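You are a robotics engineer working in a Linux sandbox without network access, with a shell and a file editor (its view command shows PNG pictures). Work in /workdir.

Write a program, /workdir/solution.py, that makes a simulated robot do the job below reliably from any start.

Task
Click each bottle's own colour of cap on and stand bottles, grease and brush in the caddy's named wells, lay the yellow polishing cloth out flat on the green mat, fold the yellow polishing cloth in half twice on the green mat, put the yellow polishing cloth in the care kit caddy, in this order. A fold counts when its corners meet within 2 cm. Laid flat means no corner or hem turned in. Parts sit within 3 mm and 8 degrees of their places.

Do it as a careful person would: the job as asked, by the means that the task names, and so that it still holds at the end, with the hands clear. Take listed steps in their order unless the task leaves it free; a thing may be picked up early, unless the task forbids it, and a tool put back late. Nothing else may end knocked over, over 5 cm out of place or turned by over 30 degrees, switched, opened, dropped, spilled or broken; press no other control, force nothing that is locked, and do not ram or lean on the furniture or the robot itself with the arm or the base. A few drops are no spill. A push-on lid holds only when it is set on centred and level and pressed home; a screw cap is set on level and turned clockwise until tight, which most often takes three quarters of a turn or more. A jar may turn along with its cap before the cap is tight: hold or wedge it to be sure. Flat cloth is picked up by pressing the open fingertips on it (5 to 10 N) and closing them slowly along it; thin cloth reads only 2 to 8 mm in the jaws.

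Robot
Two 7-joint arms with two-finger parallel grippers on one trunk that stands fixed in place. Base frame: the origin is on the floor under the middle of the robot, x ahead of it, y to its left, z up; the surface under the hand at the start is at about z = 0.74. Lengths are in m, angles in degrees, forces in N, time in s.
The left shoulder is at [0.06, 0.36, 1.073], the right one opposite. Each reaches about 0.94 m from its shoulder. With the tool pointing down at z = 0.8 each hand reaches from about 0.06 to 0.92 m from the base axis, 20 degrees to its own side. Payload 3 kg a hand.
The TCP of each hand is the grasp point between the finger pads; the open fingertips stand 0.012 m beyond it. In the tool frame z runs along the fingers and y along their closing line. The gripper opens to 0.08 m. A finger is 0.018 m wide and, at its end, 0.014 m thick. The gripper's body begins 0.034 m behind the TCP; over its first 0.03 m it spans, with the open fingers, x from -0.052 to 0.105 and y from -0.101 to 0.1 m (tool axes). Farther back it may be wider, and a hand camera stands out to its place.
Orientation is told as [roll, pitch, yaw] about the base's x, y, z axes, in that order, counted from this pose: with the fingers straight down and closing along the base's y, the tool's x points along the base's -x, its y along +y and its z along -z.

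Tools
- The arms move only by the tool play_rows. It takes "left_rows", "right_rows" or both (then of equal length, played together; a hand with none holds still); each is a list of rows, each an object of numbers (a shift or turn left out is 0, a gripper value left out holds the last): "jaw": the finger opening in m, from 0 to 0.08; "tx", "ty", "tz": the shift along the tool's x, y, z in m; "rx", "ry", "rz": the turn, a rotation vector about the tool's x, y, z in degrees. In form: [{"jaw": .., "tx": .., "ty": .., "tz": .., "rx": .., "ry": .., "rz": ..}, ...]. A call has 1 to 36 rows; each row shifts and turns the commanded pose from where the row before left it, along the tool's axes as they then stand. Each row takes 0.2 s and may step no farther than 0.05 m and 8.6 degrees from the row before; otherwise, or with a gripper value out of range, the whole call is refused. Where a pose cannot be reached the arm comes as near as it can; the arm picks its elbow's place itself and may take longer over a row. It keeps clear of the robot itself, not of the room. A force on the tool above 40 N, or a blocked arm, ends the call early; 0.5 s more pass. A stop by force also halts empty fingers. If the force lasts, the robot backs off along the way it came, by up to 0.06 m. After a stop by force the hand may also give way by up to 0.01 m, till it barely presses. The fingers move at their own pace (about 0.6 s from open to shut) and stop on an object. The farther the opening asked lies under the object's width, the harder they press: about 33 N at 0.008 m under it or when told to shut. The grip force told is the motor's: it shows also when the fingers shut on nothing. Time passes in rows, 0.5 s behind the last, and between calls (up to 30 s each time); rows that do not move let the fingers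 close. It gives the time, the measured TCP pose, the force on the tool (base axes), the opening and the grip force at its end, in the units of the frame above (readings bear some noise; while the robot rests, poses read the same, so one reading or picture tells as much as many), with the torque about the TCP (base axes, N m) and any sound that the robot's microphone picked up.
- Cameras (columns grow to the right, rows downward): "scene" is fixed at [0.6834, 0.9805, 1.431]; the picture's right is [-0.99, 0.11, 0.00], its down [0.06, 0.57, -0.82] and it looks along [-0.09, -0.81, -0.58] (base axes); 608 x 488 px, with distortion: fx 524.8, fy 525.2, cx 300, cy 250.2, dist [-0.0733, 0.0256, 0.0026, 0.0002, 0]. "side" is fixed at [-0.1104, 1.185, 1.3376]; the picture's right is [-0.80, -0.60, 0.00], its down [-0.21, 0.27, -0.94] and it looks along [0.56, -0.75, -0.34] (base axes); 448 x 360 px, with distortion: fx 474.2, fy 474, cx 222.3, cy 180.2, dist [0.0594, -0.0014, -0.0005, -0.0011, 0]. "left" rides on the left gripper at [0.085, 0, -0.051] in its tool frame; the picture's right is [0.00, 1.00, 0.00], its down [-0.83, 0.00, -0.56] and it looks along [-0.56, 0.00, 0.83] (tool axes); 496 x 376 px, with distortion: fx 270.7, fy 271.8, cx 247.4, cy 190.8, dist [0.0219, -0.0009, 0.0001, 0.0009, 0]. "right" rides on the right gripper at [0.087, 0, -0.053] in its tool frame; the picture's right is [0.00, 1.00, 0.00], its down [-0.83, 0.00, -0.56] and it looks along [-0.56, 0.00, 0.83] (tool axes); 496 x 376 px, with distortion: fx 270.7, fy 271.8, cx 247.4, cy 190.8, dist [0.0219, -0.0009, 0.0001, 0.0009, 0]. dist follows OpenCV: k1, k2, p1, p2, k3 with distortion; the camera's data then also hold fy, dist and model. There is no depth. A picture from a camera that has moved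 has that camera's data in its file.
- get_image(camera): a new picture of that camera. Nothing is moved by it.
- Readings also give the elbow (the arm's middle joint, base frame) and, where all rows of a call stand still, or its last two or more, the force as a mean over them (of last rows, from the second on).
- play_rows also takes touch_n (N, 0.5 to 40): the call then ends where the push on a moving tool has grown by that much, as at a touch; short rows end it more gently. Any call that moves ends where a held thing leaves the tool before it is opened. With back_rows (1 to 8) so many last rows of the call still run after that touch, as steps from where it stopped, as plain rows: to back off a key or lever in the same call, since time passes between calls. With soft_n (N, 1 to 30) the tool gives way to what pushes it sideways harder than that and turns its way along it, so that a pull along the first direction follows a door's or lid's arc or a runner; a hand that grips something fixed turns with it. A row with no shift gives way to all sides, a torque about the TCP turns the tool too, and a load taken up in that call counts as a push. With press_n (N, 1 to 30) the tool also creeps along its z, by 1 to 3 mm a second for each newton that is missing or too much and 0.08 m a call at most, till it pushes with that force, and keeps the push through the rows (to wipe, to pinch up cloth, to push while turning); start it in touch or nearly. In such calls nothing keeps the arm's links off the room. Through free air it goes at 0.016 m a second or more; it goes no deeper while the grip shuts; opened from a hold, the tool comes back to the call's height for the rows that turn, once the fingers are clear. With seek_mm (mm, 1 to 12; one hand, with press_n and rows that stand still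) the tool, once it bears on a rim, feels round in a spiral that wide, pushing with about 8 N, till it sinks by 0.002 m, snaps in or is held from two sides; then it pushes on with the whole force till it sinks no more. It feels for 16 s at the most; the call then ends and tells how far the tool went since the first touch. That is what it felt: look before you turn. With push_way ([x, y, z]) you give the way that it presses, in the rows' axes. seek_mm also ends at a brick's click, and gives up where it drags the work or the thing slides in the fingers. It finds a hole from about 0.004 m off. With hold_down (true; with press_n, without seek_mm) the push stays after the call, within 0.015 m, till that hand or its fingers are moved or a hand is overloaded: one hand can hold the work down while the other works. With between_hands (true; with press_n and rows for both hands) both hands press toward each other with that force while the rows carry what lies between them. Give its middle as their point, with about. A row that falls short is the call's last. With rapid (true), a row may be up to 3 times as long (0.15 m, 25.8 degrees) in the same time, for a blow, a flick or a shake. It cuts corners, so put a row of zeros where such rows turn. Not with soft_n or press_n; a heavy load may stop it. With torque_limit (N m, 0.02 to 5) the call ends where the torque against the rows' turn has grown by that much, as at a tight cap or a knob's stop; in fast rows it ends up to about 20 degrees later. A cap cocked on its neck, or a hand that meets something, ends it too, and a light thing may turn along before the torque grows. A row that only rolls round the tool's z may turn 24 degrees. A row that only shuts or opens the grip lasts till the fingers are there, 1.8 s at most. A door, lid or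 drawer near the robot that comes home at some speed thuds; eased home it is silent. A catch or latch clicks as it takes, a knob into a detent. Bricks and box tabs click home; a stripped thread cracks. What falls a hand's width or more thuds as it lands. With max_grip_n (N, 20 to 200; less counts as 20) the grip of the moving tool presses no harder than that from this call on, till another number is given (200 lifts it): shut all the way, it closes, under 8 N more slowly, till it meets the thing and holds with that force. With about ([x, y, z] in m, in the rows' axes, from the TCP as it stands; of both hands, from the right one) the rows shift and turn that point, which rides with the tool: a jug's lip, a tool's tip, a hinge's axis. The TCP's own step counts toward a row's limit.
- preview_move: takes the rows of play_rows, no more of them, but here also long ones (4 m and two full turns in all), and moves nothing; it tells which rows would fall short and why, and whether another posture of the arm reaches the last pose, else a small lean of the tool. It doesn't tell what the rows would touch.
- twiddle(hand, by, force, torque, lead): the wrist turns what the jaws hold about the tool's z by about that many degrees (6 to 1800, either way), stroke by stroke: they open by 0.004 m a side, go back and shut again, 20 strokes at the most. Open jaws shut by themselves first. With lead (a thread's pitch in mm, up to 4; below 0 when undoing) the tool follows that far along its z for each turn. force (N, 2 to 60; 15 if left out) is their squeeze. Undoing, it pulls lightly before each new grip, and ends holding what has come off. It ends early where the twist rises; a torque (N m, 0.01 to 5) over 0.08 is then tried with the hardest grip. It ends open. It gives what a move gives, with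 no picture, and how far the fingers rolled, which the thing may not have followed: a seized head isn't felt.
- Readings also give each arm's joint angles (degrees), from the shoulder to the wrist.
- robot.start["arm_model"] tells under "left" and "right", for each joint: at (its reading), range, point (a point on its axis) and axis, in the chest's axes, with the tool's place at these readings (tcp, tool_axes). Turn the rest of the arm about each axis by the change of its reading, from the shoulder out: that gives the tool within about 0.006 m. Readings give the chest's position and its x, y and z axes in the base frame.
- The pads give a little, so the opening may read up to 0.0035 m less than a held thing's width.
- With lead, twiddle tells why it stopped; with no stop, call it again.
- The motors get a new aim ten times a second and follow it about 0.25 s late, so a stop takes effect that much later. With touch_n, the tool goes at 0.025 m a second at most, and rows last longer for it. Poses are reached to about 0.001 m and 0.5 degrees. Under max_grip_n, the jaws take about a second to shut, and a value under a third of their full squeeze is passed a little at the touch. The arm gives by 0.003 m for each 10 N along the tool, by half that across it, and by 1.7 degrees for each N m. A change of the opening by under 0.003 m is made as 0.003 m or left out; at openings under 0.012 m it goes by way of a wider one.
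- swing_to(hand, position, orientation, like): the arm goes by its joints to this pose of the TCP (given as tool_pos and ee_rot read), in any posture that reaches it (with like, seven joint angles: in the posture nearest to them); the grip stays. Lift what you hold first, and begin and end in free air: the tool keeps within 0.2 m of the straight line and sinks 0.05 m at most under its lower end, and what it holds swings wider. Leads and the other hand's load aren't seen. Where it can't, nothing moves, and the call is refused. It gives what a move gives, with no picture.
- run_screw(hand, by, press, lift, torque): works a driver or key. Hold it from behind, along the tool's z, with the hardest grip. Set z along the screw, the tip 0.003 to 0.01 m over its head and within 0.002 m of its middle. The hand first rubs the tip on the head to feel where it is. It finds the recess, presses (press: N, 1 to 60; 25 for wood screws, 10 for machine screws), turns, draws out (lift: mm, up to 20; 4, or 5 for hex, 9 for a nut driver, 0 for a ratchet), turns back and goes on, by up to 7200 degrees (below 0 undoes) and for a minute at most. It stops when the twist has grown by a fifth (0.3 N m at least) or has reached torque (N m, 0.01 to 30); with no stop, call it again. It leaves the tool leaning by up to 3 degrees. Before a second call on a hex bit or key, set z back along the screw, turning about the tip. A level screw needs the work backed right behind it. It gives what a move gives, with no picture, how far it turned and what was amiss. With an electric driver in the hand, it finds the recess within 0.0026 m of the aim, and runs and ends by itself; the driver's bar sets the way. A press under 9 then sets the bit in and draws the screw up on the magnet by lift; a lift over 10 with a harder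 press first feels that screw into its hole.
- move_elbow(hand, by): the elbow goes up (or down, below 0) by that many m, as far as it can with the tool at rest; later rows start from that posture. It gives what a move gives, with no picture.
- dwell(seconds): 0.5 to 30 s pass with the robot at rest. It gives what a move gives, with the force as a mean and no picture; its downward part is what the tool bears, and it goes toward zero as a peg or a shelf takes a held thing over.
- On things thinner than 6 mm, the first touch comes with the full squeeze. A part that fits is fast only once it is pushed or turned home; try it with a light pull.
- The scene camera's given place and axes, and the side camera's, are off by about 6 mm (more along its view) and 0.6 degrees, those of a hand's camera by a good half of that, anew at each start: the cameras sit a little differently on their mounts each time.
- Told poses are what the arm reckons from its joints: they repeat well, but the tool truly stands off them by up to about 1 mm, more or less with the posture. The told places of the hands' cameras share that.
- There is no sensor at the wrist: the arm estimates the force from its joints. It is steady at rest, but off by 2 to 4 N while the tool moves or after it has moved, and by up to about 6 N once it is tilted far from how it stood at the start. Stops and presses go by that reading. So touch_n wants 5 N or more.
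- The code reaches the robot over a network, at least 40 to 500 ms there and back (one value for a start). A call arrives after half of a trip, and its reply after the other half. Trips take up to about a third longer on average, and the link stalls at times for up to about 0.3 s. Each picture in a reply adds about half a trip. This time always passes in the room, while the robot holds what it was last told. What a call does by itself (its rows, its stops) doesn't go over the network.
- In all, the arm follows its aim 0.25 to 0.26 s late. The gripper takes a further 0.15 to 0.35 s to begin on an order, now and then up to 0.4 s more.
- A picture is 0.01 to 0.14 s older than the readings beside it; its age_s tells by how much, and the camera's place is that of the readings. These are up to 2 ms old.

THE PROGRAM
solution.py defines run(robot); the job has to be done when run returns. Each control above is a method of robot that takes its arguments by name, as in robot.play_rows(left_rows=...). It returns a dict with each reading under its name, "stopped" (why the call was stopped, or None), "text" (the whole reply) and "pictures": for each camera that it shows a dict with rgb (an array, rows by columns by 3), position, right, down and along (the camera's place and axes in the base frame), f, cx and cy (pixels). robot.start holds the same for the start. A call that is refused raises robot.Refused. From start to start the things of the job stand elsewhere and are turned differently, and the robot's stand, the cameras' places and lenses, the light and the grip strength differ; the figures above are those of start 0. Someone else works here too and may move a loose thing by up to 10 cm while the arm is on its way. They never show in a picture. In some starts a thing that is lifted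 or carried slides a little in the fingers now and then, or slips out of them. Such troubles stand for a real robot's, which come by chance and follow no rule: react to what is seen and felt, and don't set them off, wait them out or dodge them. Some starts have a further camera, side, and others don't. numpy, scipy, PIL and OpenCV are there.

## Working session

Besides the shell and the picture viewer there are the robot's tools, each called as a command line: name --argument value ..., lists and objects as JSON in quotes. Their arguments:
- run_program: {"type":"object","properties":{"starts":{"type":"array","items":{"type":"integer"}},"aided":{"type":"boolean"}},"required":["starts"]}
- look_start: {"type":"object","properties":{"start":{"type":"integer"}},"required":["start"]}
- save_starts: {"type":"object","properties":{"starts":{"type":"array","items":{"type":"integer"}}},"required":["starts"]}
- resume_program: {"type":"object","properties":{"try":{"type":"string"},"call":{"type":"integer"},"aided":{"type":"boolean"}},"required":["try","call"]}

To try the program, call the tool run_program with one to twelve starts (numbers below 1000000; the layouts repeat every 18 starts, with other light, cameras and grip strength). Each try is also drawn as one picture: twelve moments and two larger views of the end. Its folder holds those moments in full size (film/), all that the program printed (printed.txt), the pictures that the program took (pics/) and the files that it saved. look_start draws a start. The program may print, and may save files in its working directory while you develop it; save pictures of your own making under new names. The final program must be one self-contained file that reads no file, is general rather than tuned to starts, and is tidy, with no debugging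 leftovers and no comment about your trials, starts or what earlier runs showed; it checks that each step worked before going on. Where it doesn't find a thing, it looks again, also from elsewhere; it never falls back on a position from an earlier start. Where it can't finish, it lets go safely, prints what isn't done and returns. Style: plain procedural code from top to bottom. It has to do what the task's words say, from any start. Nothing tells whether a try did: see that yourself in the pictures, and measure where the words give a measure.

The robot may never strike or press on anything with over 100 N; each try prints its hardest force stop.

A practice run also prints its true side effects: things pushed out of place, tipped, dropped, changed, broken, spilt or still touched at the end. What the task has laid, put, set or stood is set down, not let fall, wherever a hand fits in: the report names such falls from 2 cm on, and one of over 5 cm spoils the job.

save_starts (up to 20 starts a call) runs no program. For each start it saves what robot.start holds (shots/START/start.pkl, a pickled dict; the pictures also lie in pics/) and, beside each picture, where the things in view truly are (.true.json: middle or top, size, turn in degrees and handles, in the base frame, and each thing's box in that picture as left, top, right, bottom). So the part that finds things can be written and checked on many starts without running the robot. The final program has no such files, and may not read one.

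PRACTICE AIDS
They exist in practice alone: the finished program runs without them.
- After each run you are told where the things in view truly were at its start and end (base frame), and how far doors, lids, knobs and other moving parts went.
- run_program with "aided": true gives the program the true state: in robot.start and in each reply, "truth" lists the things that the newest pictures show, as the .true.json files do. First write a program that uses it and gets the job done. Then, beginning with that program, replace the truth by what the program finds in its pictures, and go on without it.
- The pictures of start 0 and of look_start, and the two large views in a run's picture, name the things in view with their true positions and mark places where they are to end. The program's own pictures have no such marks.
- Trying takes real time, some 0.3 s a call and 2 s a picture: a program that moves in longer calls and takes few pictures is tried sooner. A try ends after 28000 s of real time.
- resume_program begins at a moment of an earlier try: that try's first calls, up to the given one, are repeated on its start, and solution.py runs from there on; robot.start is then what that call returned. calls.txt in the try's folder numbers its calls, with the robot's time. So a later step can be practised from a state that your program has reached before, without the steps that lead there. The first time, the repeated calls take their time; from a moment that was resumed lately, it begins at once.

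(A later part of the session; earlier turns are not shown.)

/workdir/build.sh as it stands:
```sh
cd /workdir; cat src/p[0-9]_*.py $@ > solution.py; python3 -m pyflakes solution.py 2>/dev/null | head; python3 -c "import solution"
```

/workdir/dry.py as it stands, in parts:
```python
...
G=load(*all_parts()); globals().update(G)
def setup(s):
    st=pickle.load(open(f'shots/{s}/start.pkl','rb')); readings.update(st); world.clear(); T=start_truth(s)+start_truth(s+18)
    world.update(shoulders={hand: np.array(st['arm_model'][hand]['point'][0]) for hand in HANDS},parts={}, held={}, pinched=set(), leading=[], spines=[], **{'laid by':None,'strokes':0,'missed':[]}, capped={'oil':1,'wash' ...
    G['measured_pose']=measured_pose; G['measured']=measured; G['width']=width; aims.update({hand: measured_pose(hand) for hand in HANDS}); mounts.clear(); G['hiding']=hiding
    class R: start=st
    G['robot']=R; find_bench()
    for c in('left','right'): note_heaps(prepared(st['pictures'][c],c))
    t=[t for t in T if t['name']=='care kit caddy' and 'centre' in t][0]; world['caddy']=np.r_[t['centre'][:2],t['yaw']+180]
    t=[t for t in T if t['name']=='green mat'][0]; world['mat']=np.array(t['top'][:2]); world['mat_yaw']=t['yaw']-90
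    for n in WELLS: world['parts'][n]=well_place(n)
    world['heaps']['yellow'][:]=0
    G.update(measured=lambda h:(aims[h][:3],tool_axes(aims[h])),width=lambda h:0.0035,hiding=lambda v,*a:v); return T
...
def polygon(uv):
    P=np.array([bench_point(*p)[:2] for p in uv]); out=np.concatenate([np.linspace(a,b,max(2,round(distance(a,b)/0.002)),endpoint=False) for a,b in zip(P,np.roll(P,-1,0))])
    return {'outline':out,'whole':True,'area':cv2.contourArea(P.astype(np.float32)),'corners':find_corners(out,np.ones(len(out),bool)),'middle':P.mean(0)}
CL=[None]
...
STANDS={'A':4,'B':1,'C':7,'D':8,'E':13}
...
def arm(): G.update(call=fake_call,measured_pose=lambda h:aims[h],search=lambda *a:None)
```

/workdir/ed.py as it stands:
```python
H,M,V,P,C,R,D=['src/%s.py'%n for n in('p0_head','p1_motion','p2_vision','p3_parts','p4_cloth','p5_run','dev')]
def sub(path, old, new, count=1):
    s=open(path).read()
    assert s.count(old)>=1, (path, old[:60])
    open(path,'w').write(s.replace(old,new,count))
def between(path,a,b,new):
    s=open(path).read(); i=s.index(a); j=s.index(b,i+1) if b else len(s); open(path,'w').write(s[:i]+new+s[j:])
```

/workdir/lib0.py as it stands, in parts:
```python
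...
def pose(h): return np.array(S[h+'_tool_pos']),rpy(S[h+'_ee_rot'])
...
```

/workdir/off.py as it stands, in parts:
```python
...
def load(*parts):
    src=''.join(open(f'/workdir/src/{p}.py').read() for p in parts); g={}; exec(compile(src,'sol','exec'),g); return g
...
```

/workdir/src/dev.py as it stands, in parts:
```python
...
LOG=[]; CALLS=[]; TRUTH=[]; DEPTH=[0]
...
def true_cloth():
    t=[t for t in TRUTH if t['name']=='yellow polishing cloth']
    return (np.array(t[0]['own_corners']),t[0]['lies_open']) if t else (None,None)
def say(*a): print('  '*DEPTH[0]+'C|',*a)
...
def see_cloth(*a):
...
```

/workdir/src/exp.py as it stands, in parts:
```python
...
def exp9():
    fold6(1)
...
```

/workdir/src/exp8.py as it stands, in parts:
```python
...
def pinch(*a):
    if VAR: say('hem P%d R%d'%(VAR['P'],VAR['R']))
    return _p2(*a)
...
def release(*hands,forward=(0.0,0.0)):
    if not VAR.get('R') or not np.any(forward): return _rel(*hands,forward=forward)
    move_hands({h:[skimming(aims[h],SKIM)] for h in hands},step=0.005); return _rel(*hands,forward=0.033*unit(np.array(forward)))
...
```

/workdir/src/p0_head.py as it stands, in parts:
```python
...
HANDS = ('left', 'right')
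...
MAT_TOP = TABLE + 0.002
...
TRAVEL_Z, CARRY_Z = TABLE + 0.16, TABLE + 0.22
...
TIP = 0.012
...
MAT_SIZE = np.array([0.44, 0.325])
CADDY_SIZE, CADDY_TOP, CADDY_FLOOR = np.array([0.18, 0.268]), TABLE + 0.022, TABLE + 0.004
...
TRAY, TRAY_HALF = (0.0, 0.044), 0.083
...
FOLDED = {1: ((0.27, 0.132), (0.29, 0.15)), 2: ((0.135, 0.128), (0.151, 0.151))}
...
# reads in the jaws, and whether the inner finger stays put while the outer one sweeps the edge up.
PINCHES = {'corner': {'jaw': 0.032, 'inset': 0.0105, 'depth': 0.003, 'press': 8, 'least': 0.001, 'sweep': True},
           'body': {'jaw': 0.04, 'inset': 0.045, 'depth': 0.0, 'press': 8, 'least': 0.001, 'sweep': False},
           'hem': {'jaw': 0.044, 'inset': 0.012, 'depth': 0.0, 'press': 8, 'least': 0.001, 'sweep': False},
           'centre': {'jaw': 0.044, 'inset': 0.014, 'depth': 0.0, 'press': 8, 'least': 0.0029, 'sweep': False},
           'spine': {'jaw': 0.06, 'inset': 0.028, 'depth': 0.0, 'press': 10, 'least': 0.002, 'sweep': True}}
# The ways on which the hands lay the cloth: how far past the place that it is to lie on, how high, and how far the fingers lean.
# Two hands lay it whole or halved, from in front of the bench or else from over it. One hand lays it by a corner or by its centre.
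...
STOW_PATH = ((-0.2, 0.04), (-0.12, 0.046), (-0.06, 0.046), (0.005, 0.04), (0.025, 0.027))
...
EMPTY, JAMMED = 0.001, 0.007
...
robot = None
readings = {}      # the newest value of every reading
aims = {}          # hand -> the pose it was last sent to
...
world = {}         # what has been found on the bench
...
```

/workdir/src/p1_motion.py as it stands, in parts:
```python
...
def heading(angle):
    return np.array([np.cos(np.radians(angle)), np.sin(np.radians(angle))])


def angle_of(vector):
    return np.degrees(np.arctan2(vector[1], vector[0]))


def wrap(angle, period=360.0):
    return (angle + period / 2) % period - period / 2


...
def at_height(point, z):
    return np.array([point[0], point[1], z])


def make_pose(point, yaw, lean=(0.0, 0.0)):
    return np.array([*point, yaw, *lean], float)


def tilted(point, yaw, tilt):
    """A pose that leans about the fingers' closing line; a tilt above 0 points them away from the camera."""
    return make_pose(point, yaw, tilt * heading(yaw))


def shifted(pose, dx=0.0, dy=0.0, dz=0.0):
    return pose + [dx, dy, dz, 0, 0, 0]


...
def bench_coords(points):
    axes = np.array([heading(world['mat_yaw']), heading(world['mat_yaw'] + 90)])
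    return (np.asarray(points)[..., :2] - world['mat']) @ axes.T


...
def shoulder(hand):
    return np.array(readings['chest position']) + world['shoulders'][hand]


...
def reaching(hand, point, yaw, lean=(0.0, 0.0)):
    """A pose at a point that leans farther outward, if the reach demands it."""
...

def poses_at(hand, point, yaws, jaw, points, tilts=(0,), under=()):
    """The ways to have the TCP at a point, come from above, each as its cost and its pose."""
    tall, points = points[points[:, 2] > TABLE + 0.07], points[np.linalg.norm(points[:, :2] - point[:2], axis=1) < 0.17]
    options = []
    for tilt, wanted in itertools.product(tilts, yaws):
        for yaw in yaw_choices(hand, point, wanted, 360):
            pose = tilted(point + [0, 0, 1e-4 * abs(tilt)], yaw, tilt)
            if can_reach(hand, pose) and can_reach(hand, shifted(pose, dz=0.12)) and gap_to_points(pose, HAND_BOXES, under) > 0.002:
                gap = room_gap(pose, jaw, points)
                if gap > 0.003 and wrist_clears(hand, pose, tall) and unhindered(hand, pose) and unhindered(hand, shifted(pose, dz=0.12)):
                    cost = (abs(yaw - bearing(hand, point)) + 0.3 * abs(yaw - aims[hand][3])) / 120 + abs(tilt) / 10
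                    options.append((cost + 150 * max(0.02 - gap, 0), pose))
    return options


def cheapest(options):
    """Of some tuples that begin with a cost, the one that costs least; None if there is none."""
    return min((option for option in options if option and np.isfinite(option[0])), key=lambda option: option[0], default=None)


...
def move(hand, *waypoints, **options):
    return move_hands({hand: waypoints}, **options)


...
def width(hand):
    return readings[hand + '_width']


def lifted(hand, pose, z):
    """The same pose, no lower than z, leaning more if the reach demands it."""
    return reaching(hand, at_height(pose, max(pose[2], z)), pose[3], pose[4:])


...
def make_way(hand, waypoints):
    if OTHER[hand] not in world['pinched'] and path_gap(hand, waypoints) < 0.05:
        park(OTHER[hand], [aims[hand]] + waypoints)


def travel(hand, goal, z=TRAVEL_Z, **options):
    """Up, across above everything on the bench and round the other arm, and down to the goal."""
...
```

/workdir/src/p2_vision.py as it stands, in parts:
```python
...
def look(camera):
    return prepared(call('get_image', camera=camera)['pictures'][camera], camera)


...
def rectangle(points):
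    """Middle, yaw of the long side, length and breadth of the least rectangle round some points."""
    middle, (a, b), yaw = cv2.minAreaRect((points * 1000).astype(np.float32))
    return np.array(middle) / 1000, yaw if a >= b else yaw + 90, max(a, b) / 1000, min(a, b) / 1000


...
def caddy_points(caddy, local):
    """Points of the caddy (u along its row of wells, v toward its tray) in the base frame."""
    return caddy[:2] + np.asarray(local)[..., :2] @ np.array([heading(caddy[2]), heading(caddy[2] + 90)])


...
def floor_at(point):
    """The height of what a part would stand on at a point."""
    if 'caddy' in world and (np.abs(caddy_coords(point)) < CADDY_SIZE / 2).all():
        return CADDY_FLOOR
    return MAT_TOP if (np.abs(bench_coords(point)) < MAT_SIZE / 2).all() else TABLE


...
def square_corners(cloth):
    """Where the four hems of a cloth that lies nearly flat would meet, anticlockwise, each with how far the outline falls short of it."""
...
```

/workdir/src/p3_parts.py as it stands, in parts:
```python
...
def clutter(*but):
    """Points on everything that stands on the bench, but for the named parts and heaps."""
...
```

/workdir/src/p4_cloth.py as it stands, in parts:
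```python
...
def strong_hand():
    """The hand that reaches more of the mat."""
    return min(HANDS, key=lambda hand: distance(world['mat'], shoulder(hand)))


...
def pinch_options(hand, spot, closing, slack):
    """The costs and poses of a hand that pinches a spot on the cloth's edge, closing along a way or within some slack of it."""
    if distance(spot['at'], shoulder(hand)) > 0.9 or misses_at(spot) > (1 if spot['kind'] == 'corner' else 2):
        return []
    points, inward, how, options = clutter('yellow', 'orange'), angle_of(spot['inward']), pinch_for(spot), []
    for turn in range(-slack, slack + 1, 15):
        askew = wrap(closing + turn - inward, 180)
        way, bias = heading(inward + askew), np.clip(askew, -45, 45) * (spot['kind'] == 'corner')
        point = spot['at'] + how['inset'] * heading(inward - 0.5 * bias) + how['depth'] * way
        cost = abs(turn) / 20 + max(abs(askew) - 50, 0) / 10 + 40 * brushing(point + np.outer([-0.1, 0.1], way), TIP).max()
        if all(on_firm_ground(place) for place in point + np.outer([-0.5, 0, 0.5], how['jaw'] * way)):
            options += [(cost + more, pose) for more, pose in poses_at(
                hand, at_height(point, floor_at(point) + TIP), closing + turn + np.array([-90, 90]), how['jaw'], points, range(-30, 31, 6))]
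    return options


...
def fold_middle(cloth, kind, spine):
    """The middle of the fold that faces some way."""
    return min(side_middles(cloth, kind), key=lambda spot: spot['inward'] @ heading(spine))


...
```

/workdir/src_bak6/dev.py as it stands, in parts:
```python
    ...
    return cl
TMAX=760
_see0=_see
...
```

```bash
cd /workdir; python3 - <<'E'
from ed import *
sub(M,'''def poses_at(hand, point, yaws, jaw, points, tilts=(0,), under=()):''','''def poses_at(hand, point, yaws, jaw, points, tilts=(0,), under=(), lean=(0.0, 0.0)):''')
sub(M,'''pose = tilted(point + [0, 0, 1e-4 * abs(tilt)], yaw, tilt)''','''pose = tilted(point + [0, 0, 1e-4 * abs(tilt)], yaw, tilt) + [0, 0, 0, 0, *lean]''')
sub(C,'''            options += [(cost + more, pose) for more, pose in poses_at(
                hand, at_height(point, floor_at(point) + TIP), closing + turn + np.array([-90, 90]), how['jaw'], points, range(-30, 31, 6))]''',
'''            tilts = [tilt for tilt in range(-30, 31, 6) if abs(tilt) >= how['tilt']]
            options += [(cost + more, pose) for more, pose in poses_at(
                hand, at_height(point, floor_at(point) + TIP), closing + turn + np.array([-90, 90]), how['jaw'], points, tilts, lean=how['roll'] * way)]''')
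between(H,"PINCHES = {","# The ways on which","""PINCHES = {'corner': {'jaw': 0.034, 'inset': 0.0105, 'depth': 0.003, 'tilt': 0, 'roll': 3, 'press': 8, 'least': 0.001, 'sweep': True},
           'body': {'jaw': 0.04, 'inset': 0.045, 'depth': 0.0, 'tilt': 0, 'roll': 0, 'press': 8, 'least': 0.001, 'sweep': False},
           'hem': {'jaw': 0.044, 'inset': 0.012, 'depth': 0.0, 'tilt': 0, 'roll': 0, 'press': 8, 'least': 0.001, 'sweep': False},
           'centre': {'jaw': 0.044, 'inset': 0.014, 'depth': 0.0, 'tilt': 0, 'roll': 0, 'press': 8, 'least': 0.0029, 'sweep': False},
           'spine': {'jaw': 0.06, 'inset': 0.028, 'depth': 0.0, 'tilt': 0, 'roll': 0, 'press': 10, 'least': 0.002, 'sweep': True}}
""")
E
cat > src/exp9.py <<'E'

import json
TMAX=640; RNG=[None]
FOLDED[2]=((0.135,0.128),(0.16,0.16))
KEYS=json.loads('''__KEYS__''')
def my_start(): return KEYS['%.4f'%robot.start['pictures']['scene']['position'][0]]
def pick_var(n):
    if RNG[0] is None: RNG[0]=np.random.default_rng(my_start())
    return int(RNG[0].integers(n))
click_cap=stand_in_well=lambda name:None
loose_parts=lambda:[]
BASE=dict(PINCHES['corner'])
QV=[{'roll':3},{'roll':0,'tilt':12},{'roll':3,'tilt':12},{'roll':1.5,'press':14},{'roll':3,'jaw':0.04,'depth':0.005},{'roll':0,'jaw':0.05,'inset':0.012,'depth':0.0,'sweep':False},{'roll':5}]
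def corner_trials():
    n=pick_var(7)
    while True:
        cloth=see_cloth()
        Q=[q for q in square_corners(cloth) if q['short']<0.005]
        if not Q: return
        done=0
        for q in Q:
            if readings['t']>TMAX-10: raise SystemError('time')
            v=n%7; PINCHES['corner']={**BASE,**QV[v]}; world['missed']=[]
            spot={'kind':'corner','at':q['at'],'inward':q['inward']}; s=(-45,45)[pick_var(2)] if v!=5 else 90
            best=cheapest((c+3*(h=='right'),h,p) for h in HANDS for c,p in pinch_options(h,spot,angle_of(q['inward'])+s,0) if np.linalg.norm(p[4:])<QV[v].get('tilt',0)+5.5)
            if not best or not (np.abs(bench_coords(q['at']))<MAT_SIZE/2-0.01).all(): continue
            _,h,p=best; n+=1; done+=1
            try: pinch({h:p},{h:spot})
            except Trouble as e: pass
            say('QT',v,h,'w%.1f'%(1000*width(h)),'lean%d'%np.linalg.norm(p[4:]),'tiltin%d'%(p[4:]@q['inward']))
            if h in world['pinched']:
                out=-heading(angle_of(q['inward'])+s) if v!=5 else -q['inward']
                if width(h)>EMPTY: move(h,make_pose(at_height(p[:2]+0.002*out,MAT_TOP+0.02),p[3],p[4:]),step=0.01)
                release(h,forward=0.025*out*(width(h)>EMPTY))
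        PINCHES['corner']=dict(BASE)
        if not done: return
def rep(tag):
    look('scene'); C,_=true_cloth()
    if C is None: return
    ax=np.array([heading(a) for a in world['spines'][::-1]]); D=1000*np.c_[(C[:,:2]-np.median(C[:,:2],0))@ax.T,C[:,2]-MAT_TOP]
    say('ST',tag,'#%d'%(len(LOG)-1),'w%.1f'%(1000*width(strong_hand())),'gap',max(round(1000*float(np.linalg.norm(a-b))) for a,b in itertools.combinations(C,2)),D.round().astype(int).tolist(),'tail',(1000*(np.median(C[:,:2],0)-aims[strong_hand()][:2])@ax[0]).round())
    return D
SP=dict(PINCHES['spine'])
SV=[{},{'jaw':0.044,'inset':0.016,'roll':8},{'roll':6},{'jaw':0.05,'inset':0.028,'sweep':False}]
def pull_back(hand,d,jaw):
    cloth=see_cloth(0.3); out=-heading(world['spines'][1]); r=rectangle(cloth['outline']); at=r[0]+0.005*out
    best=cheapest(poses_at(hand,at_height(at,floor_at(at)+TIP+0.01),angle_of(out)+np.array([0,180]),jaw,clutter('yellow'),range(-30,31,6)))
    p=best[1]; travel(hand,shifted(p,dz=0.02),jaw=jaw); move(hand,shifted(p,dz=0.004),step=0.01); move(hand,shifted(p,dz=-0.01),step=0.002,touch_n=5)
    say('pull z %.1f f %.1f'%(1000*(aims[hand][2]-TIP-floor_at(at)),readings[hand+'_force'][2]))
    move(hand,shifted(aims[hand],*d*out),step=0.005); move(hand,lifted(hand,aims[hand],TRAVEL_Z)); rep('pulled %d jaw %d'%(1000*d,1000*jaw))
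def spine_trial(real,v,r):
    cloth=see_cloth(0.3); PINCHES['spine']={**SP,**SV[v]}; world['missed']=[]
    hand, spot = strong_hand(), fold_middle(cloth, 'spine', world['spines'][1]); pose=cheapest(pinch_options(hand, spot, angle_of(spot['inward']), 0))[1]; way=angle_of(-spot['inward']); yaw=pose[3]
    if real:
        tray, way = caddy_points(world['caddy'], TRAY), world['mat_yaw'] + 180 + wrap(world['caddy'][2] - world['mat_yaw'], 90); yaw = pose[3] + wrap(way - angle_of(-spot['inward']))
        path = [reaching(hand, at_height(tray + along * heading(way), CADDY_FLOOR + up), yaw) for along, up in STOW_PATH]
    else: path=[reaching(hand, at_height(pose[:2] + along * heading(way), MAT_TOP + up), yaw) for along, up in ((0.015,0.046),(0.025,0.04),(0.04,0.027))]
    say('ST trial real %d pinch %d release %d'%(real,v,r)); make_way(hand,[pose,*path]); pinch({hand: pose}, {hand: spot}); rep('lifted')
    move(hand, *path, step=0.01, turn=4); world['spines'] = [spine + yaw - pose[3] for spine in world['spines']]; rep('down')
    if r==0: release(hand, forward=0.028 * heading(way))
    elif r==1:
        move(hand,aims[hand],jaw=0.03,rest=4); release(hand)
    else:
        move(hand,shifted(aims[hand],*0.012*heading(way),0.008),step=0.005); release(hand, forward=0.028 * heading(way))
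    world['cloth']=aims[hand][:2]-0.06*heading(way); D=rep('released')
    off=(D[:,0].max()-np.median(D[:,0]))/1000
    if off>0.008: pull_back(hand,off,(0.0,0.06)[pick_var(2)])
def stow_cloth(cloth):
    k=pick_var(12); rep('start')
    for i in range(3): spine_trial(i==2,(k+i)%4,(k+i)%3)
    see_cloth(0.3); raise SystemError('done')
_f1=fold_once
def fold_once(cloth):
    if my_start() in (21,22,25,26,27): corner_trials(); return False
    return _f1(cloth)
E
python3 - <<'E'
import pickle,json
K={}
for s in range(18,36):
    try: d=pickle.load(open(f'shots/{s}/start.pkl','rb')); K['%.4f'%d['pictures']['scene']['position'][0]]=s
    except Exception as e: print(s,e)
print(K); s=open('src/exp9.py').read().replace('__KEYS__',json.dumps(K)); open('src/exp9.py','w').write(s)
E
cat t22.py; cat dry.py
```

```text
{'0.9920': 18, '0.1379': 19, '0.8552': 20, '1.2090': 21, '1.4206': 22, '1.4709': 23, '0.0784': 24, '0.9889': 25, '1.3289': 26, '1.1124': 27, '1.0196': 28, '0.1811': 29, '0.1748': 30, '0.8466': 31, '0.8271': 32, '0.5692': 33, '0.8682': 34, '0.9996': 35}
from dry import *
import sys
def sw(s): return 'base %s way %.0f line %.0f span %.3f L%s R%s'%(bench_coords(s['base']).round(3),s['way']-world['mat_yaw'],s['line']-world['mat_yaw'],s['span'],s['left'],s['right'])
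_ps=G['plan_sweep']; LAST=[None]
def ps(*a,**k):
    t=time.time(); r=_ps(*a,**k)
    if r is None: print('     no plan'); return r
    LAST[0]=r; print('     plan',sw(r),'gap %.3f'%min(arms_gap(station(r,*p)) for p in a[1]),'lean',[round(max(np.linalg.norm(station(r,*p)[h][4:]) for p in a[1])) for h in HANDS],'%.1fs'%(time.time()-t)); return r
G['plan_sweep']=ps
_p=G['pinch']
def pn(*a): _p(*a); print('     pinch',[show(h) for h in a[0]])
G['pinch']=pn
def rect(s,a,b,w):
    P=[bench_coords(s['base']+x*heading(s['way'])+y*heading(s['way']+90)) for x,y in((a,-w),(b,-w),(b,w),(a,w))]; world['cloth']=bench_point(*np.mean(P,0))[:2]; return polygon(P)
def ccw(P):
    P=np.array(P); return P if cv2.contourArea(P.astype(np.float32),True)>0 else P[::-1]
_rel=G['release']; HELD={}
def rel(*h,**k): HELD.update({x:bench_coords(aims[x]) for x in h}); _rel(*h,**k)
G['release']=rel
for n in sys.argv[1]:
    setup(STANDS[n]); arm(); print('==',n); t0=time.time()
    try:
        world['cloth']=bench_point(-0.42,-0.3)[:2]
        CL[0]=polygon([(-0.424,-0.441),(-0.36,-0.36),(-0.369,-0.22),(-0.414,-0.199),(-0.479,-0.278)])
        cloth_step(); print('  laid',show('left'),show('right'),list(world['pinched']))
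        a=bench_coords(aims['right']); d=unit(bench_coords(world['cloth'])-a); e=np.array([-d[1],d[0]])
        CL[0]=polygon(ccw([a,a+0.26*d-0.105*e,a+0.365*d,a+0.26*d+0.105*e])); cloth_step(); print('  side',show('left'),show('right'),list(world['pinched']))
        a,b=HELD['right'],HELD['left']; w=-heading(LAST[0]['way']-world['mat_yaw']); x=unit(b-a); sg=np.sign(x[0]*w[1]-x[1]*w[0]); x=heading(angle_of(x)-20*sg); y=heading(angle_of(x)+90*sg)
        CL[0]=polygon(ccw([a,a+0.272*x+0.1*y,a+0.272*(x+y),a+0.272*y])); cloth_step(); print('  hem',world['laid by'])
        CL[0]=rect(LAST[0],-0.137,0.137,0.137); print('  relay',lay_by_hem(see_cloth()))
        CL[0]=rect(LAST[0],-0.137,0.137,0.137); [smooth_corner(c) for c in square_corners(CL[0])]; print('  fold1',lies_open(CL[0]),len(curled_corners(CL[0]))); cloth_step()
        x=(np.mean([bench_point(*p)[:2] for p in HELD.values()],0)-LAST[0]['base'])@heading(LAST[0]['way'])
        CL[0]=rect(LAST[0],x-0.125,x+0.018,0.14); print('  fold2'); cloth_step(); print('    ',show(strong_hand()))
        a=HELD[strong_hand()]+[0,-0.03]; CL[0]=polygon(ccw([a,a+[0.103,0.103],a+[0,0.206],a+[-0.103,0.103]])); print('  stow',np.round(np.array(world['spines'])-world['mat_yaw'])); cloth_step(); print('    ',show(strong_hand()))
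        CL[0]=polygon(ccw([bench_coords(caddy_points(world['caddy'],np.array(TRAY)+0.078*np.array(q))) for q in((1,1),(1,-1),(-1,-1),(-1,1))])); print('  out of tray'); cloth_step(); print('    ',show('left'),show('right'),world['pinched'])
        if not world['pinched']:
            a=bench_coords(world['leading'][0])+[0,-0.01]; CL[0]=polygon(ccw([a,a+[0.1,0.25],a+[0,0.33],a+[-0.1,0.25]])); cloth_step(); print('   head',show('right'),world['pinched'])
    except Trouble as e: print('  TROUBLE',e)
    print('  time',round(time.time()-t0,1))
# kinematic dry run
from off import *
G=load(*all_parts()); globals().update(G)
def setup(s):
    st=pickle.load(open(f'shots/{s}/start.pkl','rb')); readings.update(st); world.clear(); T=start_truth(s)+start_truth(s+18)
    world.update(shoulders={hand: np.array(st['arm_model'][hand]['point'][0]) for hand in HANDS},parts={}, held={}, pinched=set(), leading=[], spines=[], **{'laid by':None,'strokes':0,'missed':[]}, capped={'oil':1,'wash':1}, stowed=set(WELLS))
    G['measured_pose']=measured_pose; G['measured']=measured; G['width']=width; aims.update({hand: measured_pose(hand) for hand in HANDS}); mounts.clear(); G['hiding']=hiding
    class R: start=st
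    G['robot']=R; find_bench()
    for c in('left','right'): note_heaps(prepared(st['pictures'][c],c))
    t=[t for t in T if t['name']=='care kit caddy' and 'centre' in t][0]; world['caddy']=np.r_[t['centre'][:2],t['yaw']+180]
    t=[t for t in T if t['name']=='green mat'][0]; world['mat']=np.array(t['top'][:2]); world['mat_yaw']=t['yaw']-90
    for n in WELLS: world['parts'][n]=well_place(n)
    world['heaps']['yellow'][:]=0
    G.update(measured=lambda h:(aims[h][:3],tool_axes(aims[h])),width=lambda h:0.0035,hiding=lambda v,*a:v); return T
STRETCH=[0.24]; VERB=[0]
def fake_move(paths,step=0.04,turn=7.0,jaw=None,rest=0,**o):
    import traceback
    pts=clutter('yellow','orange'); now=dict(aims); worst=[1,1,0]
    if o.get('touch_n')==5 and len(world['pinched'])==2 and len(paths)==1:
        h=list(paths)[0]; g=paths[h][-1]; p=aims[OTHER[h]][:2]+STRETCH[0]*unit((g-aims[OTHER[h]])[:2]); paths={h:[make_pose(at_height(p,g[2]),g[3],g[4:])]}
    elif o.get('touch_n')==5:
        paths={h:[make_pose(at_height(p[-1],max(p[-1][2],0.756)),p[-1][3],p[-1][4:])] for h,p in paths.items()}
    for wp in zip(*paths.values()):
        for f in np.linspace(0,1,8)[1:]:
            P=dict(now); P.update({h:now[h]+f*(g-now[h]) for h,g in zip(paths,wp)})
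            worst[0]=min(worst[0],arms_gap(P))
            for h in paths:
                worst[1]=min(worst[1],room_gap(P[h],0.03,pts),1 if wrist_clears(h,P[h],pts) else -1)
                worst[2]=max(worst[2],np.linalg.norm(wrist_of(h,P[h][:3],tool_axes(P[h]))-shoulder(h))-REACH)
        now.update(zip(paths,wp))
    aims.update(now); who=[f.name for f in traceback.extract_stack()[-5:-1] if f.name not in('move','<module>')]
    if worst[0]<0.012 or worst[1]<0.002 or worst[2]>0.006 or VERB[0]: print('    ',who[-2:],list(paths),'arms %.3f room %.3f over %.3f'%tuple(worst), *( [show(h) for h in paths] ))
    return 'touch_n' in o
def show(h): p=aims[h]; return '%s(%.3f,%.3f,%.3f y%.0f l%.0f)'%(h[0],*bench_coords(p),p[2],p[3]-world['mat_yaw'],np.linalg.norm(p[4:]))
def polygon(uv):
    P=np.array([bench_point(*p)[:2] for p in uv]); out=np.concatenate([np.linspace(a,b,max(2,round(distance(a,b)/0.002)),endpoint=False) for a,b in zip(P,np.roll(P,-1,0))])
    return {'outline':out,'whole':True,'area':cv2.contourArea(P.astype(np.float32)),'corners':find_corners(out,np.ones(len(out),bool)),'middle':P.mean(0)}
CL=[None]
G.update(move_hands=fake_move,set_jaws=lambda *a,**k:None,width=lambda h:0.002,raise_elbow=lambda h:None,look=lambda h:{'at':aims[h][:3]},spot_again=lambda v,c,e:c['at'],find_cloth=lambda v:CL[0],note_heaps=lambda v:None,hiding=lambda v,*a:v,
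         miss=lambda h,p:np.abs(aims[h]-p).max(),measured=lambda h:(aims[h][:3],tool_axes(aims[h])))
STANDS={'A':4,'B':1,'C':7,'D':8,'E':13}

def fake_call(control,**a):
    if a.get('press_n'):
        for h in HANDS:
            if h+'_rows' in a: aims[h]=shifted(aims[h],*0.01*tool_axes(aims[h])[:,2])
    return {'stopped':None}
_mp=G['measured_pose']
def arm(): G.update(call=fake_call,measured_pose=lambda h:aims[h],search=lambda *a:None)
```

```bash
cd /workdir; cat > t51.py <<'E'
from dry import *
import sys
def ccw(P):
    P=np.array(P); return P if cv2.contourArea(P.astype(np.float32),True)>0 else P[::-1]
G.update(say=print,LOG=[],true_cloth=lambda:(np.array([[0,0,0.75]]*3+[[-0.015,0.0,0.75]]),1))
exec(open('src/exp9.py').read(),G); G['my_start']=lambda:21; G['look']=lambda h:{'at':aims.get(h,np.ones(6))[:3]}
for n in sys.argv[1]:
    G['look']=lambda h:{'at':aims.get(h,np.ones(6))[:3]}
    setup(STANDS[n]); arm(); readings['t']=0; print('==',n)
    CL[0]=polygon(ccw([(-0.2,-0.137),(0.075,-0.137),(0.075,0.137),(-0.2,0.137)])); world['cloth']=CL[0]['middle']
    _r=G['release']
    def rel(*a,**k): readings['t']+=70; _r(*a,**k)
    G['release']=rel
    try: G['corner_trials']()
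    except SystemError: pass
    G['release']=_r
    a=np.array([-0.1,-0.06]); CL[0]=polygon(ccw([a,a+[0.103,0.103],a+[0,0.206],a+[-0.103,0.103]])); w=heading(world['mat_yaw']-90); l=heading(world['mat_yaw']); world['spines']=[angle_of(w+l),angle_of(w-l)]
    try: G['stow_cloth'](CL[0])
    except SystemError: pass
E
python3 t51.py AE 2>&1 | cut -c1-150 | tail -70
```

```text
== A
QT 2 left w3.5 lean12 tiltin10
QT 3 left w3.5 lean1 tiltin1
QT 4 left w3.5 lean3 tiltin2
QT 5 left w3.5 lean0 tiltin0
QT 6 left w3.5 lean5 tiltin3
QT 0 left w3.5 lean3 tiltin2
QT 1 left w3.5 lean12 tiltin-8
QT 2 left w3.5 lean12 tiltin-6
QT 3 left w3.5 lean1 tiltin1
QT 4 left w3.5 lean3 tiltin2
ST start #-1 w3.5 gap 15 [[0, 0, 8], [0, 0, 8], [0, 0, 8], [0, -15, 8]] tail 467.0
ST trial real 0 pinch 2 release 2
ST lifted #-1 w3.5 gap 15 [[0, 0, 8], [0, 0, 8], [0, 0, 8], [0, -15, 8]] tail 224.0
ST down #-1 w3.5 gap 15 [[0, 0, 8], [0, 0, 8], [0, 0, 8], [0, -15, 8]] tail 184.0
ST released #-1 w3.5 gap 15 [[0, 0, 8], [0, 0, 8], [0, 0, 8], [0, -15, 8]] tail 144.0
ST trial real 0 pinch 3 release 0
ST lifted #-1 w3.5 gap 15 [[0, 0, 8], [0, 0, 8], [0, 0, 8], [0, -15, 8]] tail 224.0
ST down #-1 w3.5 gap 15 [[0, 0, 8], [0, 0, 8], [0, 0, 8], [0, -15, 8]] tail 184.0
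ST released #-1 w3.5 gap 15 [[0, 0, 8], [0, 0, 8], [0, 0, 8], [0, -15, 8]] tail 156.0
ST trial real 1 pinch 0 release 1
ST lifted #-1 w3.5 gap 15 [[0, 0, 8], [0, 0, 8], [0, 0, 8], [0, -15, 8]] tail 224.0
ST down #-1 w3.5 gap 15 [[0, 0, 8], [0, 0, 8], [0, 0, 8], [11, -11, 8]] tail 327.0
ST released #-1 w3.5 gap 15 [[0, 0, 8], [0, 0, 8], [0, 0, 8], [11, -11, 8]] tail 327.0
pull z 2.0 f 0.0
ST pulled 10 jaw 0 #-1 w3.5 gap 15 [[0, 0, 8], [0, 0, 8], [0, 0, 8], [11, -11, 8]] tail 686.0
== E
QT 6 right w3.5 lean5 tiltin3
QT 0 left w3.5 lean3 tiltin2
QT 1 right w3.5 lean12 tiltin-8
QT 2 left w3.5 lean12 tiltin-6
QT 3 right w3.5 lean1 tiltin1
QT 4 left w3.5 lean3 tiltin2
QT 5 right w3.5 lean0 tiltin0
QT 6 right w3.5 lean5 tiltin3
QT 0 left w3.5 lean3 tiltin2
QT 1 right w3.5 lean12 tiltin-8
ST start #-1 w3.5 gap 15 [[0, 0, 8], [0, 0, 8], [0, 0, 8], [11, -11, 8]] tail 178.0
ST trial real 0 pinch 0 release 2
ST lifted #-1 w3.5 gap 15 [[0, 0, 8], [0, 0, 8], [0, 0, 8], [11, -11, 8]] tail 331.0
ST down #-1 w3.5 gap 15 [[0, 0, 8], [0, 0, 8], [0, 0, 8], [11, -11, 8]] tail 291.0
ST released #-1 w3.5 gap 15 [[0, 0, 8], [0, 0, 8], [0, 0, 8], [11, -11, 8]] tail 251.0
pull z 2.0 f 0.0
ST pulled 10 jaw 60 #-1 w3.5 gap 15 [[0, 0, 8], [0, 0, 8], [0, 0, 8], [11, -11, 8]] tail 391.0
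ST trial real 0 pinch 1 release 0
ST lifted #-1 w3.5 gap 15 [[0, 0, 8], [0, 0, 8], [0, 0, 8], [11, -11, 8]] tail 318.0
ST down #-1 w3.5 gap 15 [[0, 0, 8], [0, 0, 8], [0, 0, 8], [11, -11, 8]] tail 279.0
ST released #-1 w3.5 gap 15 [[0, 0, 8], [0, 0, 8], [0, 0, 8], [11, -11, 8]] tail 251.0
pull z 2.0 f 0.0
ST pulled 10 jaw 0 #-1 w3.5 gap 15 [[0, 0, 8], [0, 0, 8], [0, 0, 8], [11, -11, 8]] tail 391.0
ST trial real 1 pinch 2 release 1
ST lifted #-1 w3.5 gap 15 [[0, 0, 8], [0, 0, 8], [0, 0, 8], [11, -11, 8]] tail 330.0
ST down #-1 w3.5 gap 15 [[0, 0, 8], [0, 0, 8], [0, 0, 8], [15, 0, 8]] tail 327.0
ST released #-1 w3.5 gap 15 [[0, 0, 8], [0, 0, 8], [0, 0, 8], [15, 0, 8]] tail 327.0
pull z 2.0 f 0.0
ST pulled 15 jaw 0 #-1 w3.5 gap 15 [[0, 0, 8], [0, 0, 8], [0, 0, 8], [15, 0, 8]] tail 690.0
```

```bash
cd /workdir; python3 - <<'E'
import pickle,json,re
K={}
for s in (11,12,13,14,15,16,17,29,30,32,33,34):
    d=pickle.load(open(f'shots/{s}/start.pkl','rb')); K['%.4f'%d['pictures']['scene']['position'][0]]=s
print(K); s=open('src/exp9.py').read()
s=re.sub(r"KEYS=.*\n","KEYS=%r\n"%K,s,1).replace("click_cap=stand_in_well=lambda name:None\nloose_parts=lambda:[]\n","").replace("my_start() in (21,22,25,26,27)","my_start()>18").replace("TMAX=640","TMAX=760")
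s=s.replace("return KEYS['%.4f'%robot.start['pictures']['scene']['position'][0]]","return KEYS.get('%.4f'%robot.start['pictures']['scene']['position'][0],1)")
s=s.replace("    k=pick_var(12); rep('start')","    global TMAX\n    TMAX=850; k=pick_var(12); rep('start')")
open('src/exp9.py','w').write(s)
E
python3 t49.py 070 | cut -c1-30; bash build.sh src/dev.py src/exp9.py
```

```text
{'-0.0505': 11, '1.3199': 12, '1.3519': 13, '1.2423': 14, '0.3582': 15, '0.9717': 16, '1.4595': 17, '0.1811': 29, '0.1748': 30, '0.8271': 32, '0.5692': 33, '0.8682': 34}
18: [t231 27] K 73 S 74 K (l0.
19: [t203 28] K 45 S 82 H10 (l
20: !the grease does not go in
21: !no hand can get at the br
22: [t247 27] K 40 S 74 H10 90
23: [t249 26] K 42 S (l8.5 r2.
24: [t234 28] K 53 S 89 H11 98
25: [t206 30] K 37 S 56 K 48 T
26: [t242 23] K 43 S 55 H01 (l
27: !slip !the brush does not 
28: [t227 30] K 43 S 46 H10 49
31: [t242 28] K 34 S 55 K 73 S
<stdin>:6: DeprecationWarning: 'count' is passed as positional argument
```

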